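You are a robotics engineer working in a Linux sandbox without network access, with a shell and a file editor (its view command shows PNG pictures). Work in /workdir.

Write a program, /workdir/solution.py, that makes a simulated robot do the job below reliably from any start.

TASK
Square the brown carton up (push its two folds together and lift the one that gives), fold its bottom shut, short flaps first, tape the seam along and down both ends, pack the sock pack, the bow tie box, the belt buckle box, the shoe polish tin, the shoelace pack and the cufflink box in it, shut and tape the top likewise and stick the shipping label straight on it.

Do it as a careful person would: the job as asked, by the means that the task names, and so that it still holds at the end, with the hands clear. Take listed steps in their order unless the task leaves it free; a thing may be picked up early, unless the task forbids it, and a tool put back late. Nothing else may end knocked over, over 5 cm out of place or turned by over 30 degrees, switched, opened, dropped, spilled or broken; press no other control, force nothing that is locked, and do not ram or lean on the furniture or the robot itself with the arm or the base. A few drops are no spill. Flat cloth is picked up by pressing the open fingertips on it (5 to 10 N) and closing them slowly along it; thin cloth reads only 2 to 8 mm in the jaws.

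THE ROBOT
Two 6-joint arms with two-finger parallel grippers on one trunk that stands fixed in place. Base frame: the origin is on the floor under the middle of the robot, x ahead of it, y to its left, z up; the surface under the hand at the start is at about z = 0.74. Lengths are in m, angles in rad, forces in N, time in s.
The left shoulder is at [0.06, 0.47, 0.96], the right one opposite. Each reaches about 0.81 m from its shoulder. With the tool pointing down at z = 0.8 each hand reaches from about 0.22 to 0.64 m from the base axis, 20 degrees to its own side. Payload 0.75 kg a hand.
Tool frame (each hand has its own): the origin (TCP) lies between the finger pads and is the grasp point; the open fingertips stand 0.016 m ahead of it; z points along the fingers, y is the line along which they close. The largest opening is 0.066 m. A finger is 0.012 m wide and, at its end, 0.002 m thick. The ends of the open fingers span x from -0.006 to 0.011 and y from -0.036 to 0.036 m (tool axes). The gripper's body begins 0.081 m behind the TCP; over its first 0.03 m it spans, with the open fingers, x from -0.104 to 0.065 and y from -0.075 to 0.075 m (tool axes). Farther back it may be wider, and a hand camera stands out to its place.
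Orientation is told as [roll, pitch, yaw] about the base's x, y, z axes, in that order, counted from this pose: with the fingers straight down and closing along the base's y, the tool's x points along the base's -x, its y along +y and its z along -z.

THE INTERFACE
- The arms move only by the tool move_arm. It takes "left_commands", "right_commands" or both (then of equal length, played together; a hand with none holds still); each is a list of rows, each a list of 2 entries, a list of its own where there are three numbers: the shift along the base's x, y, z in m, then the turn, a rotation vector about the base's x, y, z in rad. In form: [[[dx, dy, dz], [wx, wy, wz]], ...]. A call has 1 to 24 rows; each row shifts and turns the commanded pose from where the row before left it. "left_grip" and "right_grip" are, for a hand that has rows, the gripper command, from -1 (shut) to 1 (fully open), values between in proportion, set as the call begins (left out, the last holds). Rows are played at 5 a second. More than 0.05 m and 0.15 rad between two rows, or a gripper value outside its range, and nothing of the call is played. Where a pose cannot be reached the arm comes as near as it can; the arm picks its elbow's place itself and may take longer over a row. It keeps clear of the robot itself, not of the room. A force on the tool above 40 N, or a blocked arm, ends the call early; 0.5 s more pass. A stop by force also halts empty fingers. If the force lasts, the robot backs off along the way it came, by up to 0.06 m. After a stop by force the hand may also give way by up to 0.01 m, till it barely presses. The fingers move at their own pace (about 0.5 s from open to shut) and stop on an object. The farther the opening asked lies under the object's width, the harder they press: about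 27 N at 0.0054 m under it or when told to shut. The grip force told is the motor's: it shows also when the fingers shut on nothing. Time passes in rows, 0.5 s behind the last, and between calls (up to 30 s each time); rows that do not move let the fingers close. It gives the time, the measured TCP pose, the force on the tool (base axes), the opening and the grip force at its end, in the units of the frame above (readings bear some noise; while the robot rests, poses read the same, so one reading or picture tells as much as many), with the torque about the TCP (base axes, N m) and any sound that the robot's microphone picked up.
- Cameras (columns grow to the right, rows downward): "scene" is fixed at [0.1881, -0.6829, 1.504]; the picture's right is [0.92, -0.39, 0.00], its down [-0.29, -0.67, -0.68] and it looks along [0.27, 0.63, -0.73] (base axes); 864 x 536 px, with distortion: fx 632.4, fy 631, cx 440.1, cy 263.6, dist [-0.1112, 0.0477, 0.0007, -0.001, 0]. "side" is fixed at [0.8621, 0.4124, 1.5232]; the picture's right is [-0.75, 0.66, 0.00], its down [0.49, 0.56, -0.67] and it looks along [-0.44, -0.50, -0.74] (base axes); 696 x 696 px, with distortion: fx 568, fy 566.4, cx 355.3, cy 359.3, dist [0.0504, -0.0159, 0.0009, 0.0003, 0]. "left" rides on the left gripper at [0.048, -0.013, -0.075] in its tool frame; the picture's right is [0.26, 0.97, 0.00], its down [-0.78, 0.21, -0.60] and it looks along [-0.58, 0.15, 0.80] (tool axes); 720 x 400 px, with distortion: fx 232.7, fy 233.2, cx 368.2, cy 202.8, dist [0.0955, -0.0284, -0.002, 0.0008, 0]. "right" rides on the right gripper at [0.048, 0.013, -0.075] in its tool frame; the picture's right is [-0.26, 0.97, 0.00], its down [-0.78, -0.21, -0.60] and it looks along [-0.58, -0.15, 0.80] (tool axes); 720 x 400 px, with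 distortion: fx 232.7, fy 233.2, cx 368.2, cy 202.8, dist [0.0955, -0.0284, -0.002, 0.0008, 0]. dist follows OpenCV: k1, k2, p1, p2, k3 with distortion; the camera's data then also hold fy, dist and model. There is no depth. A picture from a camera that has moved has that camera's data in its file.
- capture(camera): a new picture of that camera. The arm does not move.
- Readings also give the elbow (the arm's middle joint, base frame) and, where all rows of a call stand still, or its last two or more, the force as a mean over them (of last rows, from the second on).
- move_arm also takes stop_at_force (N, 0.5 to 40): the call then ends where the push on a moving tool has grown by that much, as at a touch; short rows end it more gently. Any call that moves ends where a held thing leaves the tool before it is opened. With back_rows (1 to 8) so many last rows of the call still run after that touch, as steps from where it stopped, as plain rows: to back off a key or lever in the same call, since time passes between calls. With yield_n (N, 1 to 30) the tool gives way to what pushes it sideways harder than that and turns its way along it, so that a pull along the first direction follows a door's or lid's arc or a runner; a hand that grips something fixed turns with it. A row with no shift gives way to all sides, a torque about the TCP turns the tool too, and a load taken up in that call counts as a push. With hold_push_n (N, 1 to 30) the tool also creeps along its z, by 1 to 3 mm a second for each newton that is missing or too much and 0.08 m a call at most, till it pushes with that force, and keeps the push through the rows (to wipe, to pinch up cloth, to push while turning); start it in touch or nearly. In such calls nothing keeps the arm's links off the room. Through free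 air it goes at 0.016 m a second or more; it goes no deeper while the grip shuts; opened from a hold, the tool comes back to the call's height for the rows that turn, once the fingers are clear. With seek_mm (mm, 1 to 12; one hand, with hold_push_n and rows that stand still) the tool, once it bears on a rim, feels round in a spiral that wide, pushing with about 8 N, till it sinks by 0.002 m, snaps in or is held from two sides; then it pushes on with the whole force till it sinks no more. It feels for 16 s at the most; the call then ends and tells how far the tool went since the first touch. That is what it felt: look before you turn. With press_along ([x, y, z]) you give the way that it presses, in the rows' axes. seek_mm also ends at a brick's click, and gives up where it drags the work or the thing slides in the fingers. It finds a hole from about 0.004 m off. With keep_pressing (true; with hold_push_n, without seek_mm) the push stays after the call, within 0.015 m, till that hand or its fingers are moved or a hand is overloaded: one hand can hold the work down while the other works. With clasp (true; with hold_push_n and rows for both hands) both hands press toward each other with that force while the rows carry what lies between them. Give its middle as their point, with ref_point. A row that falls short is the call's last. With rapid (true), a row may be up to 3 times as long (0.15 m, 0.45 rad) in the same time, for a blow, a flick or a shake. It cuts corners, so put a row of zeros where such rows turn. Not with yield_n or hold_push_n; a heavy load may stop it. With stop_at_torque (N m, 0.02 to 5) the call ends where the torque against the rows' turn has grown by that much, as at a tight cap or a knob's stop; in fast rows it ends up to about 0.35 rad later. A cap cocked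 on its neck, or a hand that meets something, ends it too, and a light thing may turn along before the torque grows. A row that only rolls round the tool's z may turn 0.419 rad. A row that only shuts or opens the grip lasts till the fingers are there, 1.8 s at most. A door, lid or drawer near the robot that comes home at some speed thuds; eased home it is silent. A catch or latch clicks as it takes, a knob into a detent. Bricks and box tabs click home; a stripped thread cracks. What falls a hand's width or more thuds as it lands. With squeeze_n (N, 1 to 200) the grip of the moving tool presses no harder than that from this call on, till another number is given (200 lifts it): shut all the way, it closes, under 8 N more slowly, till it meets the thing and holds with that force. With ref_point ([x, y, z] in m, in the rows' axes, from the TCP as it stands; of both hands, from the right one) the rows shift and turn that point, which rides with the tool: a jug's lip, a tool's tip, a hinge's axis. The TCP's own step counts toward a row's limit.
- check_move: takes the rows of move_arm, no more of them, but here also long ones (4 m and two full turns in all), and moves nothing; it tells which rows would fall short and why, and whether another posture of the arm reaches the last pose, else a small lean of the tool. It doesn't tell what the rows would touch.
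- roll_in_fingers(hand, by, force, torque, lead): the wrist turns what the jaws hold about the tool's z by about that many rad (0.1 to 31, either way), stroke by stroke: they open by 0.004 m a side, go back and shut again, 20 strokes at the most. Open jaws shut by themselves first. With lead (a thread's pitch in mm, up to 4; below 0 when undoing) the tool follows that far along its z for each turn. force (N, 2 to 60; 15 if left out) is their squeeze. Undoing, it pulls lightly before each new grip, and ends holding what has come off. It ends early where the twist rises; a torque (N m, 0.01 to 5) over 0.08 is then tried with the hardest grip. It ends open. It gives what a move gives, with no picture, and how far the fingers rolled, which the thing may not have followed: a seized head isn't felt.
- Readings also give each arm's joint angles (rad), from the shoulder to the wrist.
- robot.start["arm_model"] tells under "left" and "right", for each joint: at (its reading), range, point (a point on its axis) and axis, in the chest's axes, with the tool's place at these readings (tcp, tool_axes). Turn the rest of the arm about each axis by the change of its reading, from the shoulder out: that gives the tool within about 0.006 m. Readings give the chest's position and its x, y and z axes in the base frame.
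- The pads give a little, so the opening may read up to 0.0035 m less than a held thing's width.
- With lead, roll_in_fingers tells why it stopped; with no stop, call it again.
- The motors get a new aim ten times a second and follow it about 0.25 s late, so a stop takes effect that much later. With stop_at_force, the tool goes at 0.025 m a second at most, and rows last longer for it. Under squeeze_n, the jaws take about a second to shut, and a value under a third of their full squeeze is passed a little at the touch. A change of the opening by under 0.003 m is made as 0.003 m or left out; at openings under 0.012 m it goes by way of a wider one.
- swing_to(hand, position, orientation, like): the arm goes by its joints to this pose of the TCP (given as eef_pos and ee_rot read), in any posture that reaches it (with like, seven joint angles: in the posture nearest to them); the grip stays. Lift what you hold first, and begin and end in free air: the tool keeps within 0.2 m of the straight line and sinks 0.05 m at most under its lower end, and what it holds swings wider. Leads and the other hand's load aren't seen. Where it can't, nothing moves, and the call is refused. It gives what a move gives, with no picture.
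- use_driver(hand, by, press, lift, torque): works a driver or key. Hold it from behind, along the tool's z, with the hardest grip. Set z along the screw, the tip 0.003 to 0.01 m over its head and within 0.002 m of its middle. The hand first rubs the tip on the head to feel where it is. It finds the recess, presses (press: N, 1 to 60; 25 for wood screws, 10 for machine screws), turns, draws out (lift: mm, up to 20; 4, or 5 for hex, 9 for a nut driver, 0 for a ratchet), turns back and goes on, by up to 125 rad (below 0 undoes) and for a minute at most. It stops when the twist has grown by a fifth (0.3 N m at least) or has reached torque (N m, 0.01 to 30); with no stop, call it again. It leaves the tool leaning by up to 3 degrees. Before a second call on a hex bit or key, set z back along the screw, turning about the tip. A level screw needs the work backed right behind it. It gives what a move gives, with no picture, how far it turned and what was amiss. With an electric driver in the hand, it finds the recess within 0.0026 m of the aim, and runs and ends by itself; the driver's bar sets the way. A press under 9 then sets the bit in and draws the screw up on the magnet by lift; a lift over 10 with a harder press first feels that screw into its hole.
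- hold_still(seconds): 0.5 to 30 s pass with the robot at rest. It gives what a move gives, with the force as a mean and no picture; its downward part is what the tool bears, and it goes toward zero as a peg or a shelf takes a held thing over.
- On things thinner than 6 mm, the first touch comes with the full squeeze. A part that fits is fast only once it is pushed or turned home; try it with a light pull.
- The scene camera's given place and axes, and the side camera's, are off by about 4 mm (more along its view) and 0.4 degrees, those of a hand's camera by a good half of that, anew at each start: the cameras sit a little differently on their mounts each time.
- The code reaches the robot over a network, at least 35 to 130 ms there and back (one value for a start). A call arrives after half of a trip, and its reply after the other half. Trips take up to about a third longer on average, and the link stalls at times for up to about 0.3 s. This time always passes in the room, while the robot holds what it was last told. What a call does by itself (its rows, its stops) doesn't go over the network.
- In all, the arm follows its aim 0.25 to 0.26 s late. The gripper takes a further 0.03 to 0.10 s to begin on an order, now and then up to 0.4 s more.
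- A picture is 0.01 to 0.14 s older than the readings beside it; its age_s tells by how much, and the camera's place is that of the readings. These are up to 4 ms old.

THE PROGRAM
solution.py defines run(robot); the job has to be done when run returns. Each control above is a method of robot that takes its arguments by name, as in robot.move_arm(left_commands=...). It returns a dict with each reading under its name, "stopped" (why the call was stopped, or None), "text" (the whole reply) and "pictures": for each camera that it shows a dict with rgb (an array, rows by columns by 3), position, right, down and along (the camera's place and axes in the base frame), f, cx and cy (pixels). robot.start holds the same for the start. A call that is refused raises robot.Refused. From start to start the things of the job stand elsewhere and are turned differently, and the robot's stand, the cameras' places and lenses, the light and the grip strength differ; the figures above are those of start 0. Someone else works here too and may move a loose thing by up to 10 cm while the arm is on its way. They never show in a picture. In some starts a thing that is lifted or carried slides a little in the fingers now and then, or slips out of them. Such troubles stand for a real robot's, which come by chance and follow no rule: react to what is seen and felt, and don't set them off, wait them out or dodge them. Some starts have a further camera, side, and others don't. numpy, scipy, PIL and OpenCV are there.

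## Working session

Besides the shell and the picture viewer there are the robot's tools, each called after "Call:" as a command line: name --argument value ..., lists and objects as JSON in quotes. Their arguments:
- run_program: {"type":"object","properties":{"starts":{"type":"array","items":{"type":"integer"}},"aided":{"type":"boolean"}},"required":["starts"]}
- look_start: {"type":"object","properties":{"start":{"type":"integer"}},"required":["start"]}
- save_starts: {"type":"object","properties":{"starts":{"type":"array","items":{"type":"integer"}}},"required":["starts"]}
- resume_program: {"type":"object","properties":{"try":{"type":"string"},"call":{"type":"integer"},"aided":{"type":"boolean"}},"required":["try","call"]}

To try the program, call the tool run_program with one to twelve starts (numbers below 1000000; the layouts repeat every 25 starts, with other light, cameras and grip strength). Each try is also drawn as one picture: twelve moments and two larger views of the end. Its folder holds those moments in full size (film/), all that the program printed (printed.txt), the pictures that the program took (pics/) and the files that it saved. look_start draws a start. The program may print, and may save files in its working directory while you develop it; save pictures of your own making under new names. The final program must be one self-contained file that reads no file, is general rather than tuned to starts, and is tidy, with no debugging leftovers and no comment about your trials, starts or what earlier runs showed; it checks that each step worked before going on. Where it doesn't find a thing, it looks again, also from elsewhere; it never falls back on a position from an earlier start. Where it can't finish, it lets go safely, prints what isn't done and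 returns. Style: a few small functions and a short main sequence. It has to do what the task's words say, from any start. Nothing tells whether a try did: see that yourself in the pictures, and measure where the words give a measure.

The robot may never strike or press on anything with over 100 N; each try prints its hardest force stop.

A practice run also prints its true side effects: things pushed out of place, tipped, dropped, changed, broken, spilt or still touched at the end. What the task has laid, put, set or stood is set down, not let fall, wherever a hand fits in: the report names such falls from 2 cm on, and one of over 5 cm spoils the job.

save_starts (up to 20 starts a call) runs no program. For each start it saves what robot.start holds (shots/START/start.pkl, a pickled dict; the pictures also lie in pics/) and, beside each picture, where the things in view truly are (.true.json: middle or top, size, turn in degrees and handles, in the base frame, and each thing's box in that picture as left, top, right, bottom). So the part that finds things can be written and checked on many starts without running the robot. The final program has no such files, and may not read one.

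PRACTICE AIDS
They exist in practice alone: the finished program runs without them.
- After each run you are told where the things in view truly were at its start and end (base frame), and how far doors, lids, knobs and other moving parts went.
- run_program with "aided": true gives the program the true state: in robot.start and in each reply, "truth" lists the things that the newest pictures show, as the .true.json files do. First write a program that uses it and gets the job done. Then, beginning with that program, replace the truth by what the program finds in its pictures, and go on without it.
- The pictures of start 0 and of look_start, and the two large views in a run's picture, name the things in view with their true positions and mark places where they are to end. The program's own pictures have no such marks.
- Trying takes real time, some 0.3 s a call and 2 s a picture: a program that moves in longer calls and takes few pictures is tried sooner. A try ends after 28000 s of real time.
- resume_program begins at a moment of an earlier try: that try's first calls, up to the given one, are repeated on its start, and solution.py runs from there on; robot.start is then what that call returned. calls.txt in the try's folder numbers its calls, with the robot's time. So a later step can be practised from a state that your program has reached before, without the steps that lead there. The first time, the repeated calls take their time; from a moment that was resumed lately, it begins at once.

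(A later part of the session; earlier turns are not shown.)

Call:
run_program --starts '[246,221,220,36,52,27]' --aided true

```text
start 246: the program ran to its end; ended at 581 s after 272 calls; force stops 1, the hardest at 40 N; side effects: none; picture: runs/113_start246/film.png
truly, at the start (base frame, m): brown carton middle [0.431, -0.092, 0.742], turned -87.0 degrees; sock pack middle [0.293, 0.097, 0.759], turned -100.0 degrees; brown carton inside top [0.384, -0.095, 0.828], turned -87.0 degrees; bow tie box middle [0.39, 0.114, 0.753], turned -89.0 degrees; belt buckle box middle [0.376, 0.227, 0.752], turned -101.0 degrees; shoe polish tin middle [0.462, 0.222, 0.751], turned -121.0 degrees; shoelace pack middle [0.492, 0.114, 0.75], turned -88.0 degrees; cufflink box middle [0.298, 0.201, 0.755], turned -76.0 degrees; shipping label middle [0.589, 0.131, 0.815], turned -61.0 degrees; brown carton left bottom flap middle [0.337, -0.062, 0.749], turned to 0.0 degrees (shut 90.0, open 0.0); brown carton front bottom flap middle [0.335, -0.098, 0.742], turned to 0.0 degrees (shut 90.0, open 0.0); brown carton left wall middle [0.429, -0.057, 0.749], turned to 2.0 degrees (shut 90.0, open 0.0); brown carton back bottom flap middle [0.344, -0.267, 0.752], turned to 0.0 degrees (shut 90.0, open 0.0); brown carton back wall middle [0.441, -0.262, 0.752], turned to 178.0 degrees (shut 90.0, open 0.0); brown carton left top flap middle [0.522, -0.052, 0.749], turned to 0.0 degrees (shut 90.0, open 0.0); brown carton front top flap middle [0.527, -0.087, 0.742], turned to 0.0 degrees (shut 90.0, open 0.0)
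truly, at the end (base frame, m): brown carton middle [0.425, -0.108, 0.742], turned -84.0 degrees; sock pack middle [0.278, 0.116, 0.759], turned -158.0 degrees; brown carton inside top [0.378, -0.112, 0.828], turned -84.0 degrees; bow tie box middle [0.347, 0.065, 0.753], turned -167.0 degrees; belt buckle box middle [0.376, 0.227, 0.752], turned -101.0 degrees; shoe polish tin middle [0.462, 0.222, 0.751], turned -121.0 degrees; shoelace pack middle [0.591, 0.271, 0.75], turned -101.0 degrees; cufflink box middle [0.298, 0.201, 0.755], turned -76.0 degrees; shipping label middle [0.589, 0.131, 0.815], turned -61.0 degrees; model cannon middle [0.306, 0.582, 0.751], turned -115.0 degrees; ship hull middle [0.5, 0.696, 0.791], turned -90.0 degrees; small sail middle [0.355, 0.442, 0.779], turned -90.0 degrees
truly, parts that move: brown carton left bottom flap turns from 90 (shut) to 0 (open) degrees: 0 at the start, 0 to 1.2 on the way, 1.2 at the end; brown carton front bottom flap turns from 90 (shut) to 0 (open) degrees: 0 at the start, 0 to 0.2 on the way, 0.2 at the end; brown carton left wall turns from 90 (shut) to 0 (open) degrees: 2 at the start, 2 to 121 on the way, 89.9 at the end; brown carton back bottom flap turns from 90 (shut) to 0 (open) degrees: 0 at the start, 0 to 0 on the way, 0 at the end; brown carton back wall turns from 90 (shut) to 0 (open) degrees: 178 at the start, 45 to 178 on the way, 90.1 at the end; brown carton left top flap turns from 90 (shut) to 0 (open) degrees: 0 at the start, 0 to 1.2 on the way, 1.2 at the end; brown carton front top flap turns from 90 (shut) to 0 (open) degrees: 0 at the start, 0 to 0.1 on the way, 0.1 at the end; brown carton right bottom flap turns from 90 (shut) to 0 (open) degrees: -0 at the start, -0 to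 -0 on the way, -0 at the end
done 1

start 221: the program ran to its end; ended at 419 s after 193 calls; force stops 0; side effects: none; picture: runs/113_start221/film.png
truly, at the start (base frame, m): brown carton middle [0.431, -0.093, 0.742], turned -87.0 degrees; sock pack middle [0.293, 0.097, 0.759], turned -100.0 degrees; brown carton inside top [0.384, -0.095, 0.828], turned -87.0 degrees; bow tie box middle [0.39, 0.114, 0.753], turned -89.0 degrees; belt buckle box middle [0.376, 0.227, 0.752], turned -101.0 degrees; shoe polish tin middle [0.463, 0.222, 0.751], turned -121.0 degrees; shoelace pack middle [0.492, 0.114, 0.75], turned -88.0 degrees; cufflink box middle [0.298, 0.201, 0.755], turned -76.0 degrees; shipping label middle [0.589, 0.131, 0.815], turned -61.0 degrees; small sail middle [0.355, 0.331, 0.779], turned -90.0 degrees; topmast middle [0.49, 0.305, 0.783], turned -70.0 degrees; small sail middle [0.355, 0.386, 0.779], turned -90.0 degrees; brown carton left bottom flap middle [0.337, -0.063, 0.749], turned to 0.0 degrees (shut 90.0, open 0.0); brown carton front bottom flap middle [0.335, -0.098, 0.742], turned to 0.0 degrees (shut 90.0, open 0.0); topmast middle [0.49, 0.365, 0.783], turned -80.0 degrees; brown carton left wall middle [0.429, -0.058, 0.749], turned to 2.0 degrees (shut 90.0, open 0.0)
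truly, at the end (base frame, m): brown carton middle [0.419, -0.097, 0.742], turned -85.0 degrees; sock pack middle [0.281, 0.118, 0.759], turned -157.0 degrees; brown carton inside top [0.373, -0.101, 0.828], turned -85.0 degrees; bow tie box middle [0.581, 0.278, 0.753], turned -175.0 degrees; belt buckle box middle [0.376, 0.227, 0.752], turned -101.0 degrees; shoe polish tin middle [0.463, 0.222, 0.751], turned -121.0 degrees; shoelace pack middle [0.488, 0.147, 0.75], turned -164.0 degrees; cufflink box middle [0.298, 0.201, 0.755], turned -76.0 degrees; shipping label middle [0.589, 0.131, 0.815], turned -61.0 degrees; lifeboat middle [0.305, 0.715, 0.748], turned -100.0 degrees; ship cabin middle [0.32, 0.865, 0.759], turned -82.0 degrees; model cannon middle [0.306, 0.582, 0.751], turned -115.0 degrees; large sail middle [0.355, 0.981, 0.784], turned -90.0 degrees; ship hull middle [0.5, 0.695, 0.791], turned -90.0 degrees; sail stand middle [0.355, 1.035, 0.775], turned -90.0 degrees; small sail middle [0.355, 0.441, 0.779], turned -90.0 degrees
truly, parts that move: brown carton left bottom flap turns from 90 (shut) to 0 (open) degrees: 0 at the start, 0 to 0 on the way, -0 at the end; brown carton front bottom flap turns from 90 (shut) to 0 (open) degrees: 0 at the start, 0 to 0.4 on the way, 0.4 at the end; brown carton left wall turns from 90 (shut) to 0 (open) degrees: 2 at the start, 2 to 135 on the way, 88.8 at the end; brown carton back bottom flap turns from 90 (shut) to 0 (open) degrees: 0 at the start, 0 to 0 on the way, 0 at the end; brown carton back wall turns from 90 (shut) to 0 (open) degrees: 178 at the start, 45 to 178 on the way, 91.2 at the end; brown carton right bottom flap turns from 90 (shut) to 0 (open) degrees: -0 at the start, -0 to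 -0 on the way, 0 at the end; brown carton back top flap turns from 90 (shut) to 0 (open) degrees: 0 at the start, -0.9 to 0 on the way, -0.9 at the end; brown carton right top flap turns from 90 (shut) to 0 (open) degrees: -0 at the start, -0 to -0 on the way, 0 at the end
done 1

start 220: the program ran to its end; ended at 395 s after 190 calls; force stops 0; side effects: none; picture: runs/113_start220/film.png
truly, at the start (base frame, m): brown carton middle [0.456, -0.089, 0.742], turned -86.0 degrees; sock pack middle [0.338, 0.167, 0.759], turned -107.0 degrees; brown carton inside top [0.409, -0.092, 0.828], turned -86.0 degrees; bow tie box middle [0.44, 0.103, 0.753], turned -104.0 degrees; belt buckle box middle [0.432, 0.251, 0.752], turned -89.0 degrees; shoe polish tin middle [0.518, 0.205, 0.751], turned 60.0 degrees; shoelace pack middle [0.544, 0.097, 0.75], turned -123.0 degrees; cufflink box middle [0.612, 0.327, 0.755], turned -158.0 degrees; shipping label middle [0.661, 0.182, 0.815], turned -84.0 degrees; brown carton left bottom flap middle [0.361, -0.06, 0.749], turned to 0.0 degrees (shut 90.0, open 0.0); brown carton front bottom flap middle [0.36, -0.095, 0.742], turned to 0.0 degrees (shut 90.0, open 0.0); small sail middle [0.405, 0.331, 0.779], turned -90.0 degrees; brown carton left wall middle [0.454, -0.054, 0.749], turned to 2.0 degrees (shut 90.0, open 0.0); brown carton back bottom flap middle [0.371, -0.264, 0.752], turned to 0.0 degrees (shut 90.0, open 0.0); small sail middle [0.405, 0.386, 0.779], turned -90.0 degrees; brown carton back wall middle [0.467, -0.258, 0.752], turned to 178.0 degrees (shut 90.0, open 0.0)
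truly, at the end (base frame, m): brown carton middle [0.452, -0.094, 0.742], turned -86.0 degrees; sock pack middle [0.338, 0.167, 0.759], turned -107.0 degrees; brown carton inside top [0.405, -0.097, 0.828], turned -86.0 degrees; bow tie box middle [0.432, 0.149, 0.753], turned -164.0 degrees; belt buckle box middle [0.432, 0.251, 0.752], turned -89.0 degrees; shoe polish tin middle [0.518, 0.205, 0.751], turned 60.0 degrees; shoelace pack middle [0.547, 0.122, 0.75], turned -165.0 degrees; cufflink box middle [0.612, 0.327, 0.755], turned -158.0 degrees; shipping label middle [0.661, 0.182, 0.815], turned -84.0 degrees; lifeboat middle [0.355, 0.715, 0.748], turned -100.0 degrees; ship cabin middle [0.37, 0.865, 0.759], turned -82.0 degrees; model cannon middle [0.356, 0.582, 0.751], turned -115.0 degrees; large sail middle [0.405, 0.981, 0.784], turned -90.0 degrees
truly, parts that move: brown carton left bottom flap turns from 90 (shut) to 0 (open) degrees: 0 at the start, 0 to 0 on the way, -0 at the end; brown carton front bottom flap turns from 90 (shut) to 0 (open) degrees: 0 at the start, 0 to 0.2 on the way, 0.2 at the end; brown carton left wall turns from 90 (shut) to 0 (open) degrees: 2 at the start, 2 to 89.6 on the way, 89.6 at the end; brown carton back bottom flap turns from 90 (shut) to 0 (open) degrees: 0 at the start, 0 to 0 on the way, 0 at the end; brown carton back wall turns from 90 (shut) to 0 (open) degrees: 178 at the start, 45 to 178 on the way, 90.4 at the end; brown carton right bottom flap turns from 90 (shut) to 0 (open) degrees: -0 at the start, -0 to -0 on the way, 0 at the end; brown carton left top flap turns from 90 (shut) to 0 (open) degrees: 0 at the start, 0 to 0 on the way, 0 at the end; brown carton right wall turns from 90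 (shut) to 0 (open) degrees: 2 at the start, 2 to 135 on the way, 89.6 at the end
done 1

start 36: the program ran to its end; ended at 805 s after 341 calls; force stops 0; side effects: none; picture: runs/113_start36/film.png
truly, at the start (base frame, m): brown carton middle [0.48, -0.085, 0.742], turned -90.0 degrees; sock pack middle [0.356, 0.097, 0.759], turned 85.0 degrees; brown carton inside top [0.433, -0.085, 0.828], turned -90.0 degrees; bow tie box middle [0.44, 0.12, 0.753], turned -92.0 degrees; belt buckle box middle [0.44, 0.227, 0.752], turned -87.0 degrees; shoe polish tin middle [0.507, 0.178, 0.751], turned -87.0 degrees; shoelace pack middle [0.61, 0.275, 0.75], turned 0.0 degrees; cufflink box middle [0.318, 0.214, 0.755], turned 92.0 degrees; shipping label middle [0.64, 0.175, 0.815], turned -90.0 degrees; small sail middle [0.405, 0.331, 0.779], turned -90.0 degrees; small sail middle [0.405, 0.386, 0.779], turned -90.0 degrees; topmast middle [0.54, 0.305, 0.783], turned -70.0 degrees; small sail middle [0.405, 0.441, 0.779], turned -90.0 degrees; brown carton left bottom flap middle [0.388, -0.05, 0.749], turned to 0.0 degrees (shut 90.0, open 0.0); sail stand middle [0.405, 0.385, 0.77], turned -90.0 degrees; brown carton front bottom flap middle [0.384, -0.085, 0.742], turned to 0.0 degrees (shut 90.0, open 0.0)
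truly, at the end (base frame, m): brown carton middle [0.465, -0.128, 0.742], turned -70.0 degrees; sock pack middle [0.325, 0.141, 0.759], turned 179.0 degrees; brown carton inside top [0.421, -0.144, 0.828], turned -70.0 degrees; bow tie box middle [0.65, 0.351, 0.753], turned -36.0 degrees; belt buckle box middle [0.44, 0.227, 0.752], turned -87.0 degrees; shoe polish tin middle [0.507, 0.178, 0.751], turned -87.0 degrees; shoelace pack middle [0.61, 0.275, 0.75], turned 0.0 degrees; cufflink box middle [0.318, 0.214, 0.755], turned 92.0 degrees; shipping label middle [0.64, 0.175, 0.815], turned -90.0 degrees; lifeboat middle [0.355, 0.715, 0.748], turned -100.0 degrees; ship cabin middle [0.37, 0.865, 0.759], turned -82.0 degrees; model cannon middle [0.356, 0.582, 0.751], turned -115.0 degrees; large sail middle [0.405, 0.981, 0.784], turned -90.0 degrees
truly, parts that move: brown carton left bottom flap turns from 90 (shut) to 0 (open) degrees: 0 at the start, 0 to 0.1 on the way, 0.1 at the end; brown carton front bottom flap turns from 90 (shut) to 0 (open) degrees: 0 at the start, 0 to 0.8 on the way, 0.8 at the end; brown carton left wall turns from 90 (shut) to 0 (open) degrees: 2 at the start, 2 to 135 on the way, 92.5 at the end; brown carton back bottom flap turns from 90 (shut) to 0 (open) degrees: 0 at the start, 0 to 0.1 on the way, 0.1 at the end; brown carton right bottom flap turns from 90 (shut) to 0 (open) degrees: -0 at the start, -0 to 0.2 on the way, 0.2 at the end; brown carton back wall turns from 90 (shut) to 0 (open) degrees: 178 at the start, 45 to 178 on the way, 87.5 at the end; brown carton right wall turns from 90 (shut) to 0 (open) degrees: 2 at the start, 2 to 135 on the way, 92.5 at the end; brown carton back top flap turns from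 90 (shut) to 0 (open) degrees: 0 at the start, 0 to 0.1 on the way, 0.1 at the end
done 1

start 52: the program ran to its end; ended at 634 s after 315 calls; force stops 0; side effects: none; picture: runs/113_start52/film.png
truly, at the start (base frame, m): brown carton middle [0.355, -0.232, 0.742], turned -87.0 degrees; sock pack middle [0.302, -0.048, 0.759], turned -93.0 degrees; brown carton inside top [0.308, -0.234, 0.828], turned -87.0 degrees; bow tie box middle [0.393, -0.05, 0.753], turned 162.0 degrees; belt buckle box middle [0.618, -0.181, 0.752], turned -121.0 degrees; shoe polish tin middle [0.403, 0.05, 0.751], turned -110.0 degrees; shoelace pack middle [0.497, 0.006, 0.75], turned 146.0 degrees; cufflink box middle [0.287, 0.057, 0.755], turned -97.0 degrees; shipping label middle [0.593, 0.047, 0.815], turned -97.0 degrees; small sail middle [0.355, 0.181, 0.779], turned -90.0 degrees; small sail middle [0.355, 0.236, 0.779], turned -90.0 degrees; topmast middle [0.49, 0.155, 0.783], turned -70.0 degrees; brown carton back wall middle [0.365, -0.401, 0.752], turned to 178.0 degrees (shut 90.0, open 0.0); sail stand middle [0.355, 0.235, 0.77], turned -90.0 degrees; brown carton back top flap middle [0.461, -0.396, 0.752], turned to 0.0 degrees (shut 90.0, open 0.0); brown carton right wall middle [0.367, -0.436, 0.745], turned to 2.0 degrees (shut 90.0, open 0.0)
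truly, at the end (base frame, m): brown carton middle [0.356, -0.238, 0.742], turned -86.0 degrees; sock pack middle [0.571, 0.281, 0.759], turned -100.0 degrees; brown carton inside top [0.309, -0.241, 0.828], turned -86.0 degrees; bow tie box middle [0.607, 0.171, 0.753], turned 126.0 degrees; belt buckle box middle [0.393, 0.407, 0.752], turned 29.0 degrees; shoe polish tin middle [0.271, 0.159, 0.751], turned -68.0 degrees; shoelace pack middle [0.616, 0.386, 0.75], turned -164.0 degrees; cufflink box middle [0.271, 0.258, 0.755], turned 35.0 degrees; shipping label middle [0.593, 0.047, 0.815], turned -97.0 degrees; blue tape gun middle [0.454, -0.601, 0.769], turned 1.0 degrees
truly, parts that move: brown carton back wall turns from 90 (shut) to 0 (open) degrees: 178 at the start, 45 to 178 on the way, 88.1 at the end; brown carton back top flap turns from 90 (shut) to 0 (open) degrees: 0 at the start, 0 to 0 on the way, 0 at the end; brown carton right wall turns from 90 (shut) to 0 (open) degrees: 2 at the start, 2 to 135 on the way, 91.9 at the end; brown carton right top flap turns from 90 (shut) to 0 (open) degrees: -0 at the start, -0 to -0 on the way, 0 at the end; brown carton back bottom flap turns from 90 (shut) to 0 (open) degrees: 0 at the start, 0 to 0 on the way, 0 at the end; brown carton right bottom flap turns from 90 (shut) to 0 (open) degrees: -0 at the start, -0 to -0 on the way, 0 at the end; brown carton front bottom flap turns from 90 (shut) to 0 (open) degrees: 0 at the start, 0 to 0.1 on the way, 0.1 at the end; brown carton left wall turns from 90 (shut) to 0 (open) degrees: 2 at the start, 2 to 135 on the way, 91.9 at the end
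done 1

start 27: the program ran to its end; ended at 773 s after 372 calls; force stops 0; side effects: none; picture: runs/113_start27/film.png
truly, at the start (base frame, m): brown carton middle [0.355, -0.232, 0.742], turned -87.0 degrees; sock pack middle [0.302, -0.048, 0.759], turned -93.0 degrees; brown carton inside top [0.308, -0.234, 0.828], turned -87.0 degrees; bow tie box middle [0.393, -0.05, 0.753], turned 162.0 degrees; belt buckle box middle [0.618, -0.181, 0.752], turned -121.0 degrees; shoe polish tin middle [0.403, 0.05, 0.751], turned -110.0 degrees; shoelace pack middle [0.497, 0.006, 0.75], turned 146.0 degrees; cufflink box middle [0.287, 0.057, 0.755], turned -97.0 degrees; shipping label middle [0.593, 0.047, 0.815], turned -97.0 degrees; small sail middle [0.355, 0.181, 0.779], turned -90.0 degrees; brown carton back wall middle [0.365, -0.401, 0.752], turned to 178.0 degrees (shut 90.0, open 0.0); brown carton right wall middle [0.367, -0.436, 0.745], turned to 2.0 degrees (shut 90.0, open 0.0); brown carton back top flap middle [0.461, -0.396, 0.752], turned to 0.0 degrees (shut 90.0, open 0.0); brown carton back bottom flap middle [0.269, -0.407, 0.752], turned to 0.0 degrees (shut 90.0, open 0.0); brown carton right top flap middle [0.459, -0.431, 0.745], turned to -0.0 degrees (shut 90.0, open 0.0); brown carton right bottom flap middle [0.275, -0.442, 0.745], turned to -0.0 degrees (shut 90.0, open 0.0)
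truly, at the end (base frame, m): brown carton middle [0.4, -0.197, 0.742], turned -85.0 degrees; sock pack middle [0.579, 0.273, 0.759], turned -101.0 degrees; brown carton inside top [0.354, -0.201, 0.828], turned -85.0 degrees; bow tie box middle [0.603, 0.165, 0.753], turned 127.0 degrees; belt buckle box middle [0.372, 0.373, 0.752], turned -78.0 degrees; shoe polish tin middle [0.267, 0.23, 0.751], turned -51.0 degrees; shoelace pack middle [0.629, 0.358, 0.75], turned 118.0 degrees; cufflink box middle [0.266, 0.096, 0.755], turned 159.0 degrees; shipping label middle [0.593, 0.047, 0.815], turned -97.0 degrees; large sail middle [0.355, 0.831, 0.784], turned -90.0 degrees; ship cabin middle [0.32, 0.715, 0.759], turned -82.0 degrees; sail stand middle [0.355, 0.885, 0.775], turned -90.0 degrees; lifeboat middle [0.305, 0.565, 0.748], turned -100.0 degrees; blue tape gun middle [0.454, -0.601, 0.769], turned 1.0 degrees
truly, parts that move: brown carton back wall turns from 90 (shut) to 0 (open) degrees: 178 at the start, 45 to 178 on the way, 87 at the end; brown carton right wall turns from 90 (shut) to 0 (open) degrees: 2 at the start, 2 to 135 on the way, 93 at the end; brown carton back top flap turns from 90 (shut) to 0 (open) degrees: 0 at the start, 0 to 0 on the way, 0 at the end; brown carton back bottom flap turns from 90 (shut) to 0 (open) degrees: 0 at the start, 0 to 0 on the way, 0 at the end; brown carton right top flap turns from 90 (shut) to 0 (open) degrees: -0 at the start, -0 to -0 on the way, 0 at the end; brown carton right bottom flap turns from 90 (shut) to 0 (open) degrees: -0 at the start, -0 to -0 on the way, 0 at the end; brown carton front bottom flap turns from 90 (shut) to 0 (open) degrees: 0 at the start, 0 to 0.1 on the way, 0.1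 at the end; brown carton left wall turns from 90 (shut) to 0 (open) degrees: 2 at the start, 2 to 118.8 on the way, 93 at the end
done 1
```

```bash
cd /workdir && for d in runs/113_*; do echo $d; grep -h '## held\|TROUBLE\|!!\|## .* gives' $d/log.txt | tr -s ' ' | cut -c1-170; done; n=$(grep -m1 -o '!! [0-9]* .*stop' runs/113_start246/log.txt | awk '{print $2}'); echo $n; W=170 ./rows 113_start246 $((n-12)) $((n+12)) | grep -v capture
```

```text
runs/113_start220
## 163 gives True 0s
## held [-5.63, -5.84, 3.3] ([0.453, -0.086, 0.742], -86.0, 0) wall 135 bot . 0 0 0 top 0 0 0 0
runs/113_start221
## 167 gives True 0s
## held [-4.14, -5.1, 2.32] ([0.42, -0.093, 0.742], -85.0, 0) wall 135 bot 0 0 0 0 top 0 0 -1 0
runs/113_start246
 !! 177 ['stopped in row 1 (left hand): the force on the tool passed its limit at 40 N (the readings are from after the stop); the commanded pose is now the measured one'
## 181 gives False 0s
## 213 gives False 0s
## 246 gives True 0s
## held [-5.26, -6.8, 6.09] ([0.425, -0.102, 0.742], -84.0, 0) wall 135 bot . 0 0 -0 top 0 0 0 -0
runs/113_start27
## 311 gives False 0s
## 344 gives True 0s
## held [-4.26, -4.44, 10.08] ([0.401, -0.181, 0.742], -85.0, 0) wall 135 bot . 0 0 0 top 0 0 0 0
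runs/113_start36
## 138 gives False 0s
## 167 gives False 0s
## 218 gives True 0s
## held [-7.22, -6.34, 0.24] ([0.462, -0.13, 0.742], -81.0, 0) wall 2 bot 0 0 0 0 top 0 0 0 -0
## 281 gives False 0s
## 313 gives True 0s
## held [-2.58, -2.47, 8.04] ([0.465, -0.121, 0.742], -69.0, 0) wall 135 bot 0 0 0 0 top 0 0 0 0
runs/113_start52
## 285 gives True 0s
## held [-0.96, -3.84, 15.8] ([0.357, -0.231, 0.742], -86.0, 0) wall 135 bot . 0 0 0 top 0 0 0 0
177
165 m l at [.287 .65 .971] err [-3 0 -1] w .0483 F [6.1, 5.5, .2]
166 m l at [.145 .758 1.035] err [-1 -3 -1] w .0483 F [2.1, 4.8, 2.0]
## 166 put_aside True shoelace pack 11s
167 m l at [.144 .758 1.035] err [-2 -3 -1] w .0 F [2.2, 5.0, .7]
168 m l at [.522 .213 .899] err [96 167 59] w .0 F [-8.4, 4.1, .3]
169 m l at [.422 .044 .841] err [-5 -2 1] w .0 F [-6.7, 6.8, 1.2]
170 m r at [.447 -.362 .834] err [-2 2 2] w .066 F [-7.6, -2.3, -.1]
## 173 box 150782 L .91 2s [.437 -.177] 3.3 c2 [0 0 0 0] ERR [1 0 0] .3 | ([.431, -.092, .742], -87.0, 0) wall 2 bot 0 0 . -0 top 0 0 . -0
## 173 moved False
174 m l at [.428 .037 .774] err [1 -9 14] w .0 F [-5.5, 2.8, 1.7]
174 m r at [.445 -.362 .771] err [-3 2 -1] w .066 F [1.0, .2, 2.8]
175 m l at [.428 .037 .773] err [2 -9 13] w .0 F [-3.8, -.8, 18.4]
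175 m r at [.447 -.365 .772] err [-1 -1 0] w .066 F [-6.2, -.7, 2.5]
176 m l at [.429 .039 .773] err [2 -8 13] w .0 F [-2.9, -2.2, 24.7]
176 m r at [.452 -.363 .774] err [3 1 2] w .066 F [-8.3, -1.8, 3.2]
177 m l at [.436 .052 .761] err [9 6 1] w .0 F [.2, .2, 2.2]
177 m r at [.449 -.365 .772] err [0 -1 0] w .066 F [-.8, .2, .1]
 !! 177 ['stopped in row 1 (left hand): the force on the tool passed its limit at 40 N (the readings are from after the stop); the commanded pose is now the measured one'
178 m l at [.43 .034 .768] err [3 -4 14] w .0 F [-6.9, 8.3, 2.6]
178 m r at [.452 -.353 .775] err [4 -1 4] w .066 F [-5.8, -2.4, .5]
179 m l at [.42 .023 .768] err [-7 -14 15] push [.4 -7.2 -4.] w .0 F [-.1, .2, 1.7]
179 m r at [.449 -.336 .775] err [0 16 6] push [-.4 8. -.1] w .066 F [-3.1, -2.4, .6]
## 179 lift_fold .38306650255922403 0s
180 m l at [.42 .023 .768] err [-7 -14 15] push [.4 -7.2 -4.] w .0 F [-.7, -.1, 1.8]
180 m r at [.449 -.332 .81] err [1 17 9] push [-.4 8. -.7] w .066 F [.3, -1.4, -5.7]
181 m l at [.422 .027 .767] err [-4 -10 14] push [.2 -3.6 -4.] w .0 F [-2.3, 1.6, 1.1]
181 m r at [.449 -.342 .783] err [1 10 8] push [-.2 4. -.1] w .066 F [2.2, .8, 4.1]
## 181 lift_fold .3931625775093049 0s
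## 181 gives False 0s
182 m r at [.455 -.391 .834] err [4 1 9] w .066 F [-1.0, 1.2, -5.2]
183 m l at [.423 .02 .83] err [1 -7 13] w .0 F [-.5, -.4, -4.7]
184 s l at [.427 .026 .833] err [3 -2 6] w .0 F [6.0, -8.6, -3.7]
185 m l at [.43 .04 .954] err [-2 0 2] w .0 F [-.1, -1.2, -4.4]
187 m l at [.267 -.047 .958] err [-1 1 0] w .0 F [2.9, -11.5, -.9]
189 m l at [.406 .651 1.042] err [259 -110 5] w .0 F [7.0, 1.9, 1.8]
```

```bash
cd /workdir && grep -h '^##' runs/113_start246/log.txt | tr -s ' ' | cut -c1-170 | sed -n 3,60p; cat src/g_goods.py
```

```text
## 75 tape gun True 0.69 7.4s [ 0.483 -0.499 -0.184] ERR [-1 -1] 0
## 75 label True 0.84 7.9s [0.59 0.132 0.498] ERR [1 1] -0
## 75 bow tie box True 0.85 2.4s [0.392 0.116 1.585] ERR [2 2] -0
## 75 sock pack True 0.92 2.3s [0.294 0.099 1.408] ERR [1 2] 1
## 75 shoelace pack True 0.77 2.3s [0.494 0.115 1.585] ERR [2 1] -1
## 75 belt buckle box True 0.47 2.9s [0.378 0.23 1.369] ERR [2 3] -1
## 75 cufflink box True 0.79 2.2s [0.299 0.204 1.735] ERR [1 3] -5
## 75 shoe polish tin True 0.72 2.1s [0.464 0.225 0.014] ERR [2 3] 0
## STEP 1 square the carton at call 75 190s
## 80 bow tie box True 0.85 0.2s [0.391 0.118 1.585] ERR [1 4] -0
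## 91 take 0.4188790204786391 bow tie box 1s
## 97 set_down True bow tie box 1s
## 99 bow tie box True 0.87 0.2s [ 0.412 0.153 -0.297] ERR [3 2] -0
## 100 put_aside True bow tie box 8s
## 105 sock pack True 0.89 0.2s [0.293 0.102 1.413] ERR [0 5] 1
## 116 take 0.4188790204786391 sock pack 0s
## 122 set_down True sock pack 0s
## 124 sock pack True 0.88 0.2s [0.28 0.119 0.387] ERR [2 3] 0
## 126 put_aside True sock pack 7s
## 138 slide True 1s
## 138 free_up True shoelace pack 2s
## 140 shoelace pack True 0.86 0.2s [0.476 0.089 1.592] ERR [3 0] 0
## 145 shoelace pack True 0.87 0.2s [0.474 0.088 1.602] ERR [ 1 -1] 1
## 156 take 0.20943951023931956 shoelace pack 3s
## 162 set_down True shoelace pack 1s
## 164 shoelace pack True 0.87 0.2s [0.592 0.271 1.39 ] ERR [1 0] 1
## 166 put_aside True shoelace pack 11s
## 173 box 150782 L 0.91 2s [ 0.437 -0.177] 3.3 c2 [0 0 0 0] ERR [1 0 0] 0.3 | ([0.431, -0.092, 0.742], -87.0, 0) wall 2 bot 0 0 . -0 top 0 0 . -0
## 173 moved False
## 179 lift_fold 0.38306650255922403 0s
## 181 lift_fold 0.3931625775093049 0s
## 181 gives False 0s
## 199 box 190287 L 0.95 4s [ 0.437 -0.178] 3.0 c2 [ 2 0 0 -1] ERR [ 1 -2 0] 0.0 | ([0.431, -0.092, 0.742], -87.0, 0) wall 2 bot 0 0 0 -0 top . 0 0 -0
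## 199 box 190287 L 0.95 3s [ 0.437 -0.178] 3.0 c2 [ 2 0 0 -1] ERR [ 1 -2 0] 0.0 | ([0.431, -0.092, 0.742], -87.0, 0) wall 2 bot 0 0 0 -0 top . 0 0 -0
## 199 box 190287 L 0.95 3s [ 0.437 -0.178] 3.0 c2 [ 2 0 0 -1] ERR [ 1 -2 0] 0.0 | ([0.431, -0.092, 0.742], -87.0, 0) wall 2 bot 0 0 0 -0 top . 0 0 -0
## 205 box 150312 L 0.89 2s [ 0.437 -0.177] 3.3 c2 [ 2 0 0 -1] ERR [ 1 -1 0] 0.3 | ([0.431, -0.092, 0.742], -87.0, 0) wall 2 bot 0 0 0 -0 top 0 0 0 -0
## 205 moved False
## 211 lift_fold 0.39403931485608734 0s
## 213 lift_fold 0.3954949883762053 0s
## 213 gives False 0s
## 229 box 191567 L 0.96 3s [ 0.436 -0.188] 5.0 c2 [ 2 0 0 -1] ERR [ 1 -1 0] 0.0 | ([0.427, -0.103, 0.742], -85.0, 0) wall 2 bot 0 0 0 -0 top . 0 0 -0
## 229 box 191548 L 0.96 3s [ 0.436 -0.188] 5.0 c2 [2 0 0 0] ERR [ 2 -1 0] 0.0 | ([0.427, -0.103, 0.742], -85.0, 0) wall 2 bot 0 0 0 -0 top . 0 0 -0
## 229 box 191548 L 0.96 4s [ 0.436 -0.188] 5.0 c2 [2 0 0 0] ERR [ 2 -1 0] 0.0 | ([0.427, -0.103, 0.742], -85.0, 0) wall 2 bot 0 0 0 -0 top . 0 0 -0
## 235 box 151357 L 0.91 3s [ 0.436 -0.188] 5.2 c2 [ 2 0 0 -1] ERR [1 0 0] 0.2 | ([0.427, -0.103, 0.742], -85.0, 0) wall 2 bot 0 0 0 -0 top 0 0 0 -0
## 235 moved False
## 241 lift_fold 0.4134641307020901 0s
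## 246 lift_fold 0.4045527734431843 0s
## 246 gives True 0s
## 250 lift_fold 0.33618835517150153 0s
## held [-5.26, -6.8, 6.09] ([0.425, -0.102, 0.742], -84.0, 0) wall 135 bot . 0 0 -0 top 0 0 0 -0
## 272 box 197994 L 0.89 4s [ 0.427 -0.109] 5.7 c90 [ 0 1 -1 0] ERR [ 2 -1 0] -0.3 | ([0.425, -0.108, 0.742], -84.0, 0) wall 90 bot 0 1 0 -0 top 0 1 0 -0
## 272 box 0 L 0.23 4s [ 0.436 -0.188] 5.0 c2 [0 0 0 0] ERR [3 4 0] -1.0 | ([0.425, -0.108, 0.742], -84.0, 0) wall 90 bot 0 1 0 -0 top 0 1 0 -0
## 272 box 0 L 0.24 4s [ 0.434 -0.163] 5.0 c46 [0 0 0 0] ERR [3 4 0] -1.0 | ([0.425, -0.108, 0.742], -84.0, 0) wall 90 bot 0 1 0 -0 top 0 1 0 -0
## END at call 272 509s
SECTION='Handling the goods'
LEAN=rad(24); LEANS=rad([24,12,36,48])
def opening(width): return float(min(1,2*width/0.066-1))
def back_off(pose,far): return pose[0]-pose[1][:,2]*far,pose[1]
def grasp(good,foot,K,lean):
    """Hand pose that holds a good by its upper half; foot is the middle of its underside, K its axes."""
    M=K@ry(-lean)@DOWN; return foot+K@Z*(good.size[2]-0.007)-M@[0.001,0,0.009],M
def grasp_pose(good,spin,lean): foot,K=good.frame(); return grasp(good,foot,K@rz(spin),lean)
def gape(good,spin):
    """The gripper command that clears a good; one that is grasped askew turns as the fingers close."""
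    skew=0 if good.round else abs(wrap(spin,np.pi/2)); return opening(good.size[1]/np.cos(skew)+0.022*np.tan(skew)+0.016)
def grasp_room(arm,good,spin,lean,stacked): return room_for(arm,grasp_pose(good,spin,lean),stacked,gape(good,spin))
def grasps(arm,good,leans,stacked):
    """Room, spin and lean of the grasps of a good, the roomiest first."""
    spins=np.arange(0,6.28,np.pi/6 if good.round else np.pi/2 if good.size[0]<0.055 else np.pi); most=(0.06-good.size[1])*20
    return sorted([(grasp_room(arm,good,spin+skew,lean,stacked)-0.005*abs(lean-LEAN)-0.006*abs(skew),spin+skew,lean)
                   for lean in leans for spin in spins for skew in np.array([0,-0.5,0.5,-1,1])*most],reverse=True)
def best_room(arm,good,leans,stacked): return grasps(arm,good,leans,stacked)[0][0]
def slide(rig,arm,start,goal,solids):
    """Press the shut fingertips on the top of something and draw it along; tells whether the arm could do that."""
    stacked=stack(solids); choices=[]
    for lean,roll in rad([(10,80),(20,80),(30,80),(38,80),(30,45),(40,45)]):
        for M in [rz(heading)@ry(-lean)@DOWN@rz(side*roll) for heading in np.arange(0,6.28,np.pi/8) for side in (1,-1)]:
            ends=[poke(point,Z,M) for point in (start,goal)]; choices.append((min(room_for(arm,pose,stacked,-1) for pose in ends)-0.012*abs(lean-0.45),ends))
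    for room,(first,last) in sorted(choices,key=lambda choice:-choice[0]):
        if room<-0.006: break
        try: q=posture(arm,[raised(arm,first,0.05),first,last,raised(arm,last,0.05)])
        except Unreachable: continue
        travel(rig,arm,q,solids,-1); rig.steer(**{arm.name:[up(first,0.02),up(first,0.006)]}); points=np.linspace(first[0],last[0],2+int(norm(goal-start)/0.025))
        rig.servo(**{arm.name:[((point,first[1]),2*(k>1)*unit(goal-start)-5*Z,Z) for k,point in enumerate([points[0],*points,points[-1]])]})
        arm.relax(); rig.go(**{arm.name:[up(last,0.01),raised(arm,last,0.05)]})
        return True
    return False
def free_up(job,arm,good,leans):
    """Slide a good the shortest free way to where it can be grasped; tells whether there is one."""
    solids=job.around(good); stacked=stack(solids); top=good.top(); ways=[rz(heading)@X for heading in np.arange(0,6.28,np.pi/8)]
    front,back=min(job.edge+0.04,top[0]),max(job.edge+0.4,top[0])
    for far in np.arange(0.015,0.25,0.015):
        ways=[way for way in ways if front<(top+way*far)[0]<back and footing(good.at(good.place+way*far).solids()[0],solids)>0.004]
        for room,*way in sorted([(best_room(arm,good.at(good.place+way*far),leans,stacked),*way) for way in ways],reverse=True):
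            if room<0.004: break
            there=good.at(good.place+np.array(way)*far)
            if plan_grasp(arm,there,leans,stacked) and any(slide(job.rig,hand,top,top+np.array(way)*far,solids) for hand in job.rig.arms.values()):
                good.place=there.place; job.park(job.rig.right); return True
    return False
def way_down(arm,pose,stacked,grip):
    """From where the hand's camera sees what lies at a grasp down to it: along the fingers, or else more steeply."""
    starts=[back_off(pose,0.09),raised(arm,back_off(pose,0.045),0.045),raised(arm,pose,0.09)]
    return [max(starts,key=lambda start:min(room_for(arm,start,stacked,grip),0.006)),raised(arm,pose,0.03),pose]
def grasp_way(arm,good,spin,lean,stacked):
    """Down on to a good and up with it."""
    pose=grasp_pose(good,spin,lean); return way_down(arm,pose,stacked,gape(good,spin))+[raised(arm,pose,0.07)]
def roomy_posture(arm,way,stacked,grip):
    """The first joints for a way along which the arm keeps off the solids and its wrist off its stops, or None."""
    def fits(path): return np.abs(path[:,[3,5]]).max()<2.85 and min(gaps(body(arm,q,grip),stacked).min() for q in path)>-0.004
    with contextlib.suppress(Unreachable): return posture(arm,way,fits)
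def plan_grasp(arm,good,leans,stacked):
    for room,spin,lean in grasps(arm,good,leans,stacked):
        if room<-0.003: break
        q=roomy_posture(arm,grasp_way(arm,good,spin,lean,stacked),stacked,gape(good,spin))
        if q is not None: return q,spin,lean
def holding(rig,arm,good): return arm.grip<0 and abs(rig.width(arm)+0.002-good.size[1])<0.009
def take(job,arm,good,leans):
    """Pick a good up from the table; returns the lean of the grasp, or None if other things leave no room for it."""
    rig=job.rig
    for _ in range(8):
        plan=plan_grasp(arm,good,leans,stack(job.around(good)))
        if not plan:
            if arm is rig.right or not (free_up(job,arm,good,leans) or pass_over(job,good,leans)): return None
            job.look_for(good,arm); continue
        q,spin,lean=plan; heading=good.place[2]; wide=gape(good,spin); travel(rig,arm,q,job.around(),wide); moved=job.look_for(good,arm)
        turned=0 if good.round else wrap(good.place[2]-heading,np.pi/2 if good.size[0]<0.055 else np.pi); spin+=heading+turned-good.place[2]
        way=grasp_way(arm,good,spin,lean,stack(job.around(good)))
        if moved>0.012 or abs(turned)>0.2: continue
        travel(rig,arm,q,job.around())
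        if not arm.can_track(way[1:]): continue
        rig.steer(**{arm.name:way[1:2]}); rig.settle(arm); rig.steer(**{arm.name:[up(way[2],0.014),way[2]]})
        if rig.at(arm)[0][2]<way[2][0][2]+0.006:
            rig.settle(arm); rig.grip(arm,opening(good.size[1]+0.004))
            if good.has_tipped(rig.grip(arm,-1)+0.002):
                way=grasp_way(arm,good,spin,lean,stack(job.around(good))); rig.grip(arm,gape(good,0)); rig.go(**{arm.name:way[2]}); rig.grip(arm,-1)
        arm.relax()
        if holding(rig,arm,good) and rig.go(**{arm.name:way[3]}) and holding(rig,arm,good):
            arm.held=np.array([[*ry(lean)@[x*(good.size[0]/2-0.015),0,good.size[2]/2-0.007]+Z*0.009,0.026] for x in (-1,0,1)]); job.carried=arm,good,way; return lean
        rig.grip(arm,wide); rig.go(**{arm.name:way[0]}); job.look_for(good,arm)
    raise Trouble(f'the {good.name} could not be picked up')
def feel_down(rig,arm,pose,most):
    """Go on down from a pose, that far at the most, until the hand stops following."""
    for depth in np.arange(0.008,most,0.008):
        if not rig.go(**{arm.name:up(pose,-depth)}) or rig.at(arm)[0][2]>pose[0][2]-depth+0.005: rig.go(**{arm.name:up(pose,0.008-depth)}); break
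def set_down(job,arm,good,way,doubt=0):
    """Bring the held good down a way, whose end may be too high by some doubt, let it go and come back; tells whether it was held to the end."""
    rig=job.rig; travel(rig,arm,way,job.around(good))
    if holding(rig,arm,good) and rig.steer(**{arm.name:way[1:]}): feel_down(rig,arm,way[-1],doubt)
    held=holding(rig,arm,good)
    if held and rig.at(arm)[0][2]>way[-1][0][2]+0.02: raise Trouble(f'the {good.name} does not come down')
    arm.let_go(); job.carried=None; arm.relax(); rig.grip(arm,opening(good.size[1]+0.014))
    rig.go(0.02,**{arm.name:[pose for pose in way[::-1] if pose[0][2]>arm.pose()[0][2]+0.005] or way[0]}); return held
def put_back(job):
    """Set the carried good down where it was taken from."""
    arm,good,way=job.carried; set_down(job,arm,good,way[:3])
def area(place,low,high): middle,_,half=block([*low,0],[*high,0.1]); return spot(place)+rz(place[2])@middle,rz(place[2]),half
def free_places(job,good,zone):
    """The good as it would lie at the places outside a zone where it has room and leaves room for the fingers at the others,
    with that room; the tops of goods that are packed later count as the least roomy."""
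    fingers=[area(other.place,[-0.015,-other.size[1]/2-0.012],[0.015,other.size[1]/2+0.012]) for other in job.goods if other is not good and not other.round]
    solids=job.around(good,job.box)+zone+fingers; base=shoulder('left')[:2]
    def turned(xy,level): return [good.at(np.r_[xy,np.arctan2(*(xy-base)[::-1])+turn],level) for turn in rad([0,-25,25,-50,50,-80,80])]
    grid=np.mgrid[job.edge+0.035:job.edge+0.4:0.012,-0.1:0.5:0.012].reshape(2,-1).T; grid=grid[norm(grid-base)>0.27]
    for xy in grid[gaps(np.array([[*spot(xy,0.003),good.size[1]/2+0.006] for xy in grid]),stack(solids)).min(1)>0]:
        for there in turned(xy,0):
            room=footing(there.solids()[0],solids)
            if room>0.004: yield there,room
    for other in job.goods[job.goods.index(good)+1:]:
        for there in turned(other.place[:2],other.size[2]):
            if footing(there.solids()[0],job.around(good,other,job.box)+zone)>0.004: yield there,-0.002
def when_packing(job,*but):
    """What will stand on the table while the goods are packed, as stacked solids."""
    box=Carton(BENCH,True,True); box.flaps[::2]=-19; return stack(job.around(job.box,*but)+box.boards())
def free_place(job,arm,good,zone,lean):
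    """The good at the best of those places, near by and easily grasped again, or None."""
    now=stack(job.around(good)); later=when_packing(job,good) if zone else now; zone=zone or job.box.boards()
    places=[(min(room,grasp_room(arm,there,0,lean,now),grasp_room(arm,there,0,LEAN,later))-0.02*norm(there.place[:2]-good.place[:2]),there) for there,room in free_places(job,good,zone)]
    for room,there in sorted(places,key=lambda entry:-entry[0])[:80]:
        if room>-0.014 and all(roomy_posture(arm,grasp_way(arm,there,0,*case),case[1],gape(good,0)) is not None for case in ((lean,now),(LEAN,later))): return there
def move_to(job,arm,good,there,lean):
    way=grasp_way(arm,there.at(there.place,there.level+0.001),0,lean,stack(job.around(good)))
    if set_down(job,arm,good,way[:3]): good.place,good.level=there.place,there.level
    job.look_for(good,arm); job.park(arm)
def put_aside(job,good,zone):
    """Move a good out of a zone, or at least to where it can be grasped better; tells whether there was room to pick it up."""
    arm=job.rig.left; lean=take(job,arm,good,LEANS)
    if lean is None: return False
    there=free_place(job,arm,good,zone,lean) or lean!=LEAN and free_place(job,arm,good,[],lean)
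    if not there: raise Trouble(f'there is no room to put the {good.name} aside')
    move_to(job,arm,good,there,lean); return True
def pass_over(job,good,leans):
    """Have the right hand bring a far good to where the left one can grasp it; tells whether it could."""
    left,right=job.rig.left,job.rig.right; solids=job.around(good); stacked=stack(solids); places=np.mgrid[job.edge+0.045:0.55:0.02,-0.15:0.2:0.02,0.4:1.3:0.4].reshape(3,-1).T
    if norm(good.top()-shoulder('left'))<0.66: return False
    if not plan_grasp(right,good,LEANS,stacked) and free_up(job,right,good,LEANS): job.look_for(good,right)
    plan=plan_grasp(right,good,LEANS,stacked)
    for there in map(good.at,places[np.argsort(-places[:,1])] if plan else ()):
        if footing(there.solids()[0],solids)>0.008 and grasp_room(right,there,0,plan[2],stacked)>0.003 and best_room(left,there,leans,stacked)>0.003:
            job.park(left); lean=take(job,right,good,[plan[2]])
            if lean is not None: move_to(job,right,good,there,lean)
            return lean is not None
    return False
def make_way(job,good,zone):
    """Put a neighbour of a hemmed-in good further off."""
    away=np.arctan2(*(good.place[:2]-shoulder('left')[:2])[::-1]); zone=zone+[area([*good.place[:2],away],[-0.16,-0.08],[0.07,0.08])]
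    near=sorted([other for other in job.goods if other is not good and footing(other.solids()[0],zone[-1:])<0],key=lambda other:norm(other.place[:2]-good.place[:2]))
    if not any(put_aside(job,other,zone) for other in near): raise Trouble(f'there is no room to grasp the {good.name}')
def clear(job,zone):
    """Put aside the goods that lie in a zone or where the carton is worked on, and if possible those that it would hide."""
    left=job.rig.left; zone=zone+[area(BENCH,[-0.11,-0.145],[0.11,0.145]),area(LYING,[-0.155,-0.14],[0.075,0.14])]
    later=when_packing(job,*job.goods)
    for _ in range(16):
        inside=[good for good in job.goods if footing(good.solids()[0],zone)<0]
        inside.sort(key=lambda good:-min(best_room(left,good,[LEAN],stack(job.around(good))),0.003)-0.001*good.size[0])
        if not inside: break
        if not any(put_aside(job,good,zone) for good in inside): make_way(job,inside[0],zone)
    else: raise Trouble('the goods could not be put out of the way')
    for good in job.goods:
        if good.place[1]<0.12 and best_room(left,good,[LEAN],later)<-0.002: put_aside(job,good,zone)
def stow_way(job,good):
    """The way down on to a good's stack in the middle of the carton, where the short flaps do not sweep."""
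    arm=job.rig.left; box=job.box; level=stack_level(job,good); K=rz(box.place[2]); tilted=K@ry(-good.row*good.tilt)@rz(-np.pi/2); edge=spot(box.place,level)+K@X*good.row*(0.036-good.size[1]/2)
    pose=grasp(good,edge+tilted@Y*good.row*good.size[1]/2,tilted,LEAN); top=box.rim()+FLAP+0.02-level
    return [raised(arm,pose,top),raised(arm,pose,top/2),up(pose,0.025),up(pose,0.002)]
def is_packed(job,good):
    """Whether the left hand's camera, looking down into the carton, finds the good's paint there."""
    rig=job.rig; box=job.box; inside=stack([area(box.place,[-SHORT/2,-LONG/2],[SHORT/2,LONG/2])]); level=stack_level(job,good)+good.size[2]
    for view in look(rig,rig.left,spot(box.place,level),[(0.05,0,0.25,0)],job.around()):
        if any(gaps(np.array([[*spot(xy,0.01),0]]),inside)[0,0]<0 for xy in view.blobs(good.paint,level,good.patch[2],0.012)): return True
    return False
def stack_level(job,good): return 0.009+sum(other.size[2] for other in job.packed if other.row==good.row)
def stow(job,good):
    """Put a good on its stack, and feel for the stack's top if that may have slid since the carton was shaken."""
    arm=job.rig.left
    if stack_level(job,good)+good.size[2]>TALL: good.row*=-1
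    for _ in range(7):
        if take(job,arm,good,[LEAN]) is None:
            zone=[area(job.box.place,[-0.11,-0.145],[0.11,0.145])]
            if not put_aside(job,good,zone): make_way(job,good,zone)
            continue
        travel(job.rig,arm,stow_way(job,good),job.around(good)); job.shaken|=bool(job.box_moved())
        if set_down(job,arm,good,stow_way(job,good),job.shaken*(stack_level(job,good)-0.005)) or is_packed(job,good): return
        job.look_for(good,arm)
    raise Trouble(f'the {good.name} could not be packed')
def pack(job):
    while job.goods:
        if not is_set_up(job.box): job.look_at_box(6,40); set_up(job); job.shaken=True
        stow(job,job.goods[0]); job.packed.append(job.goods.pop(0))
    job.look_at_box(6,60)
```

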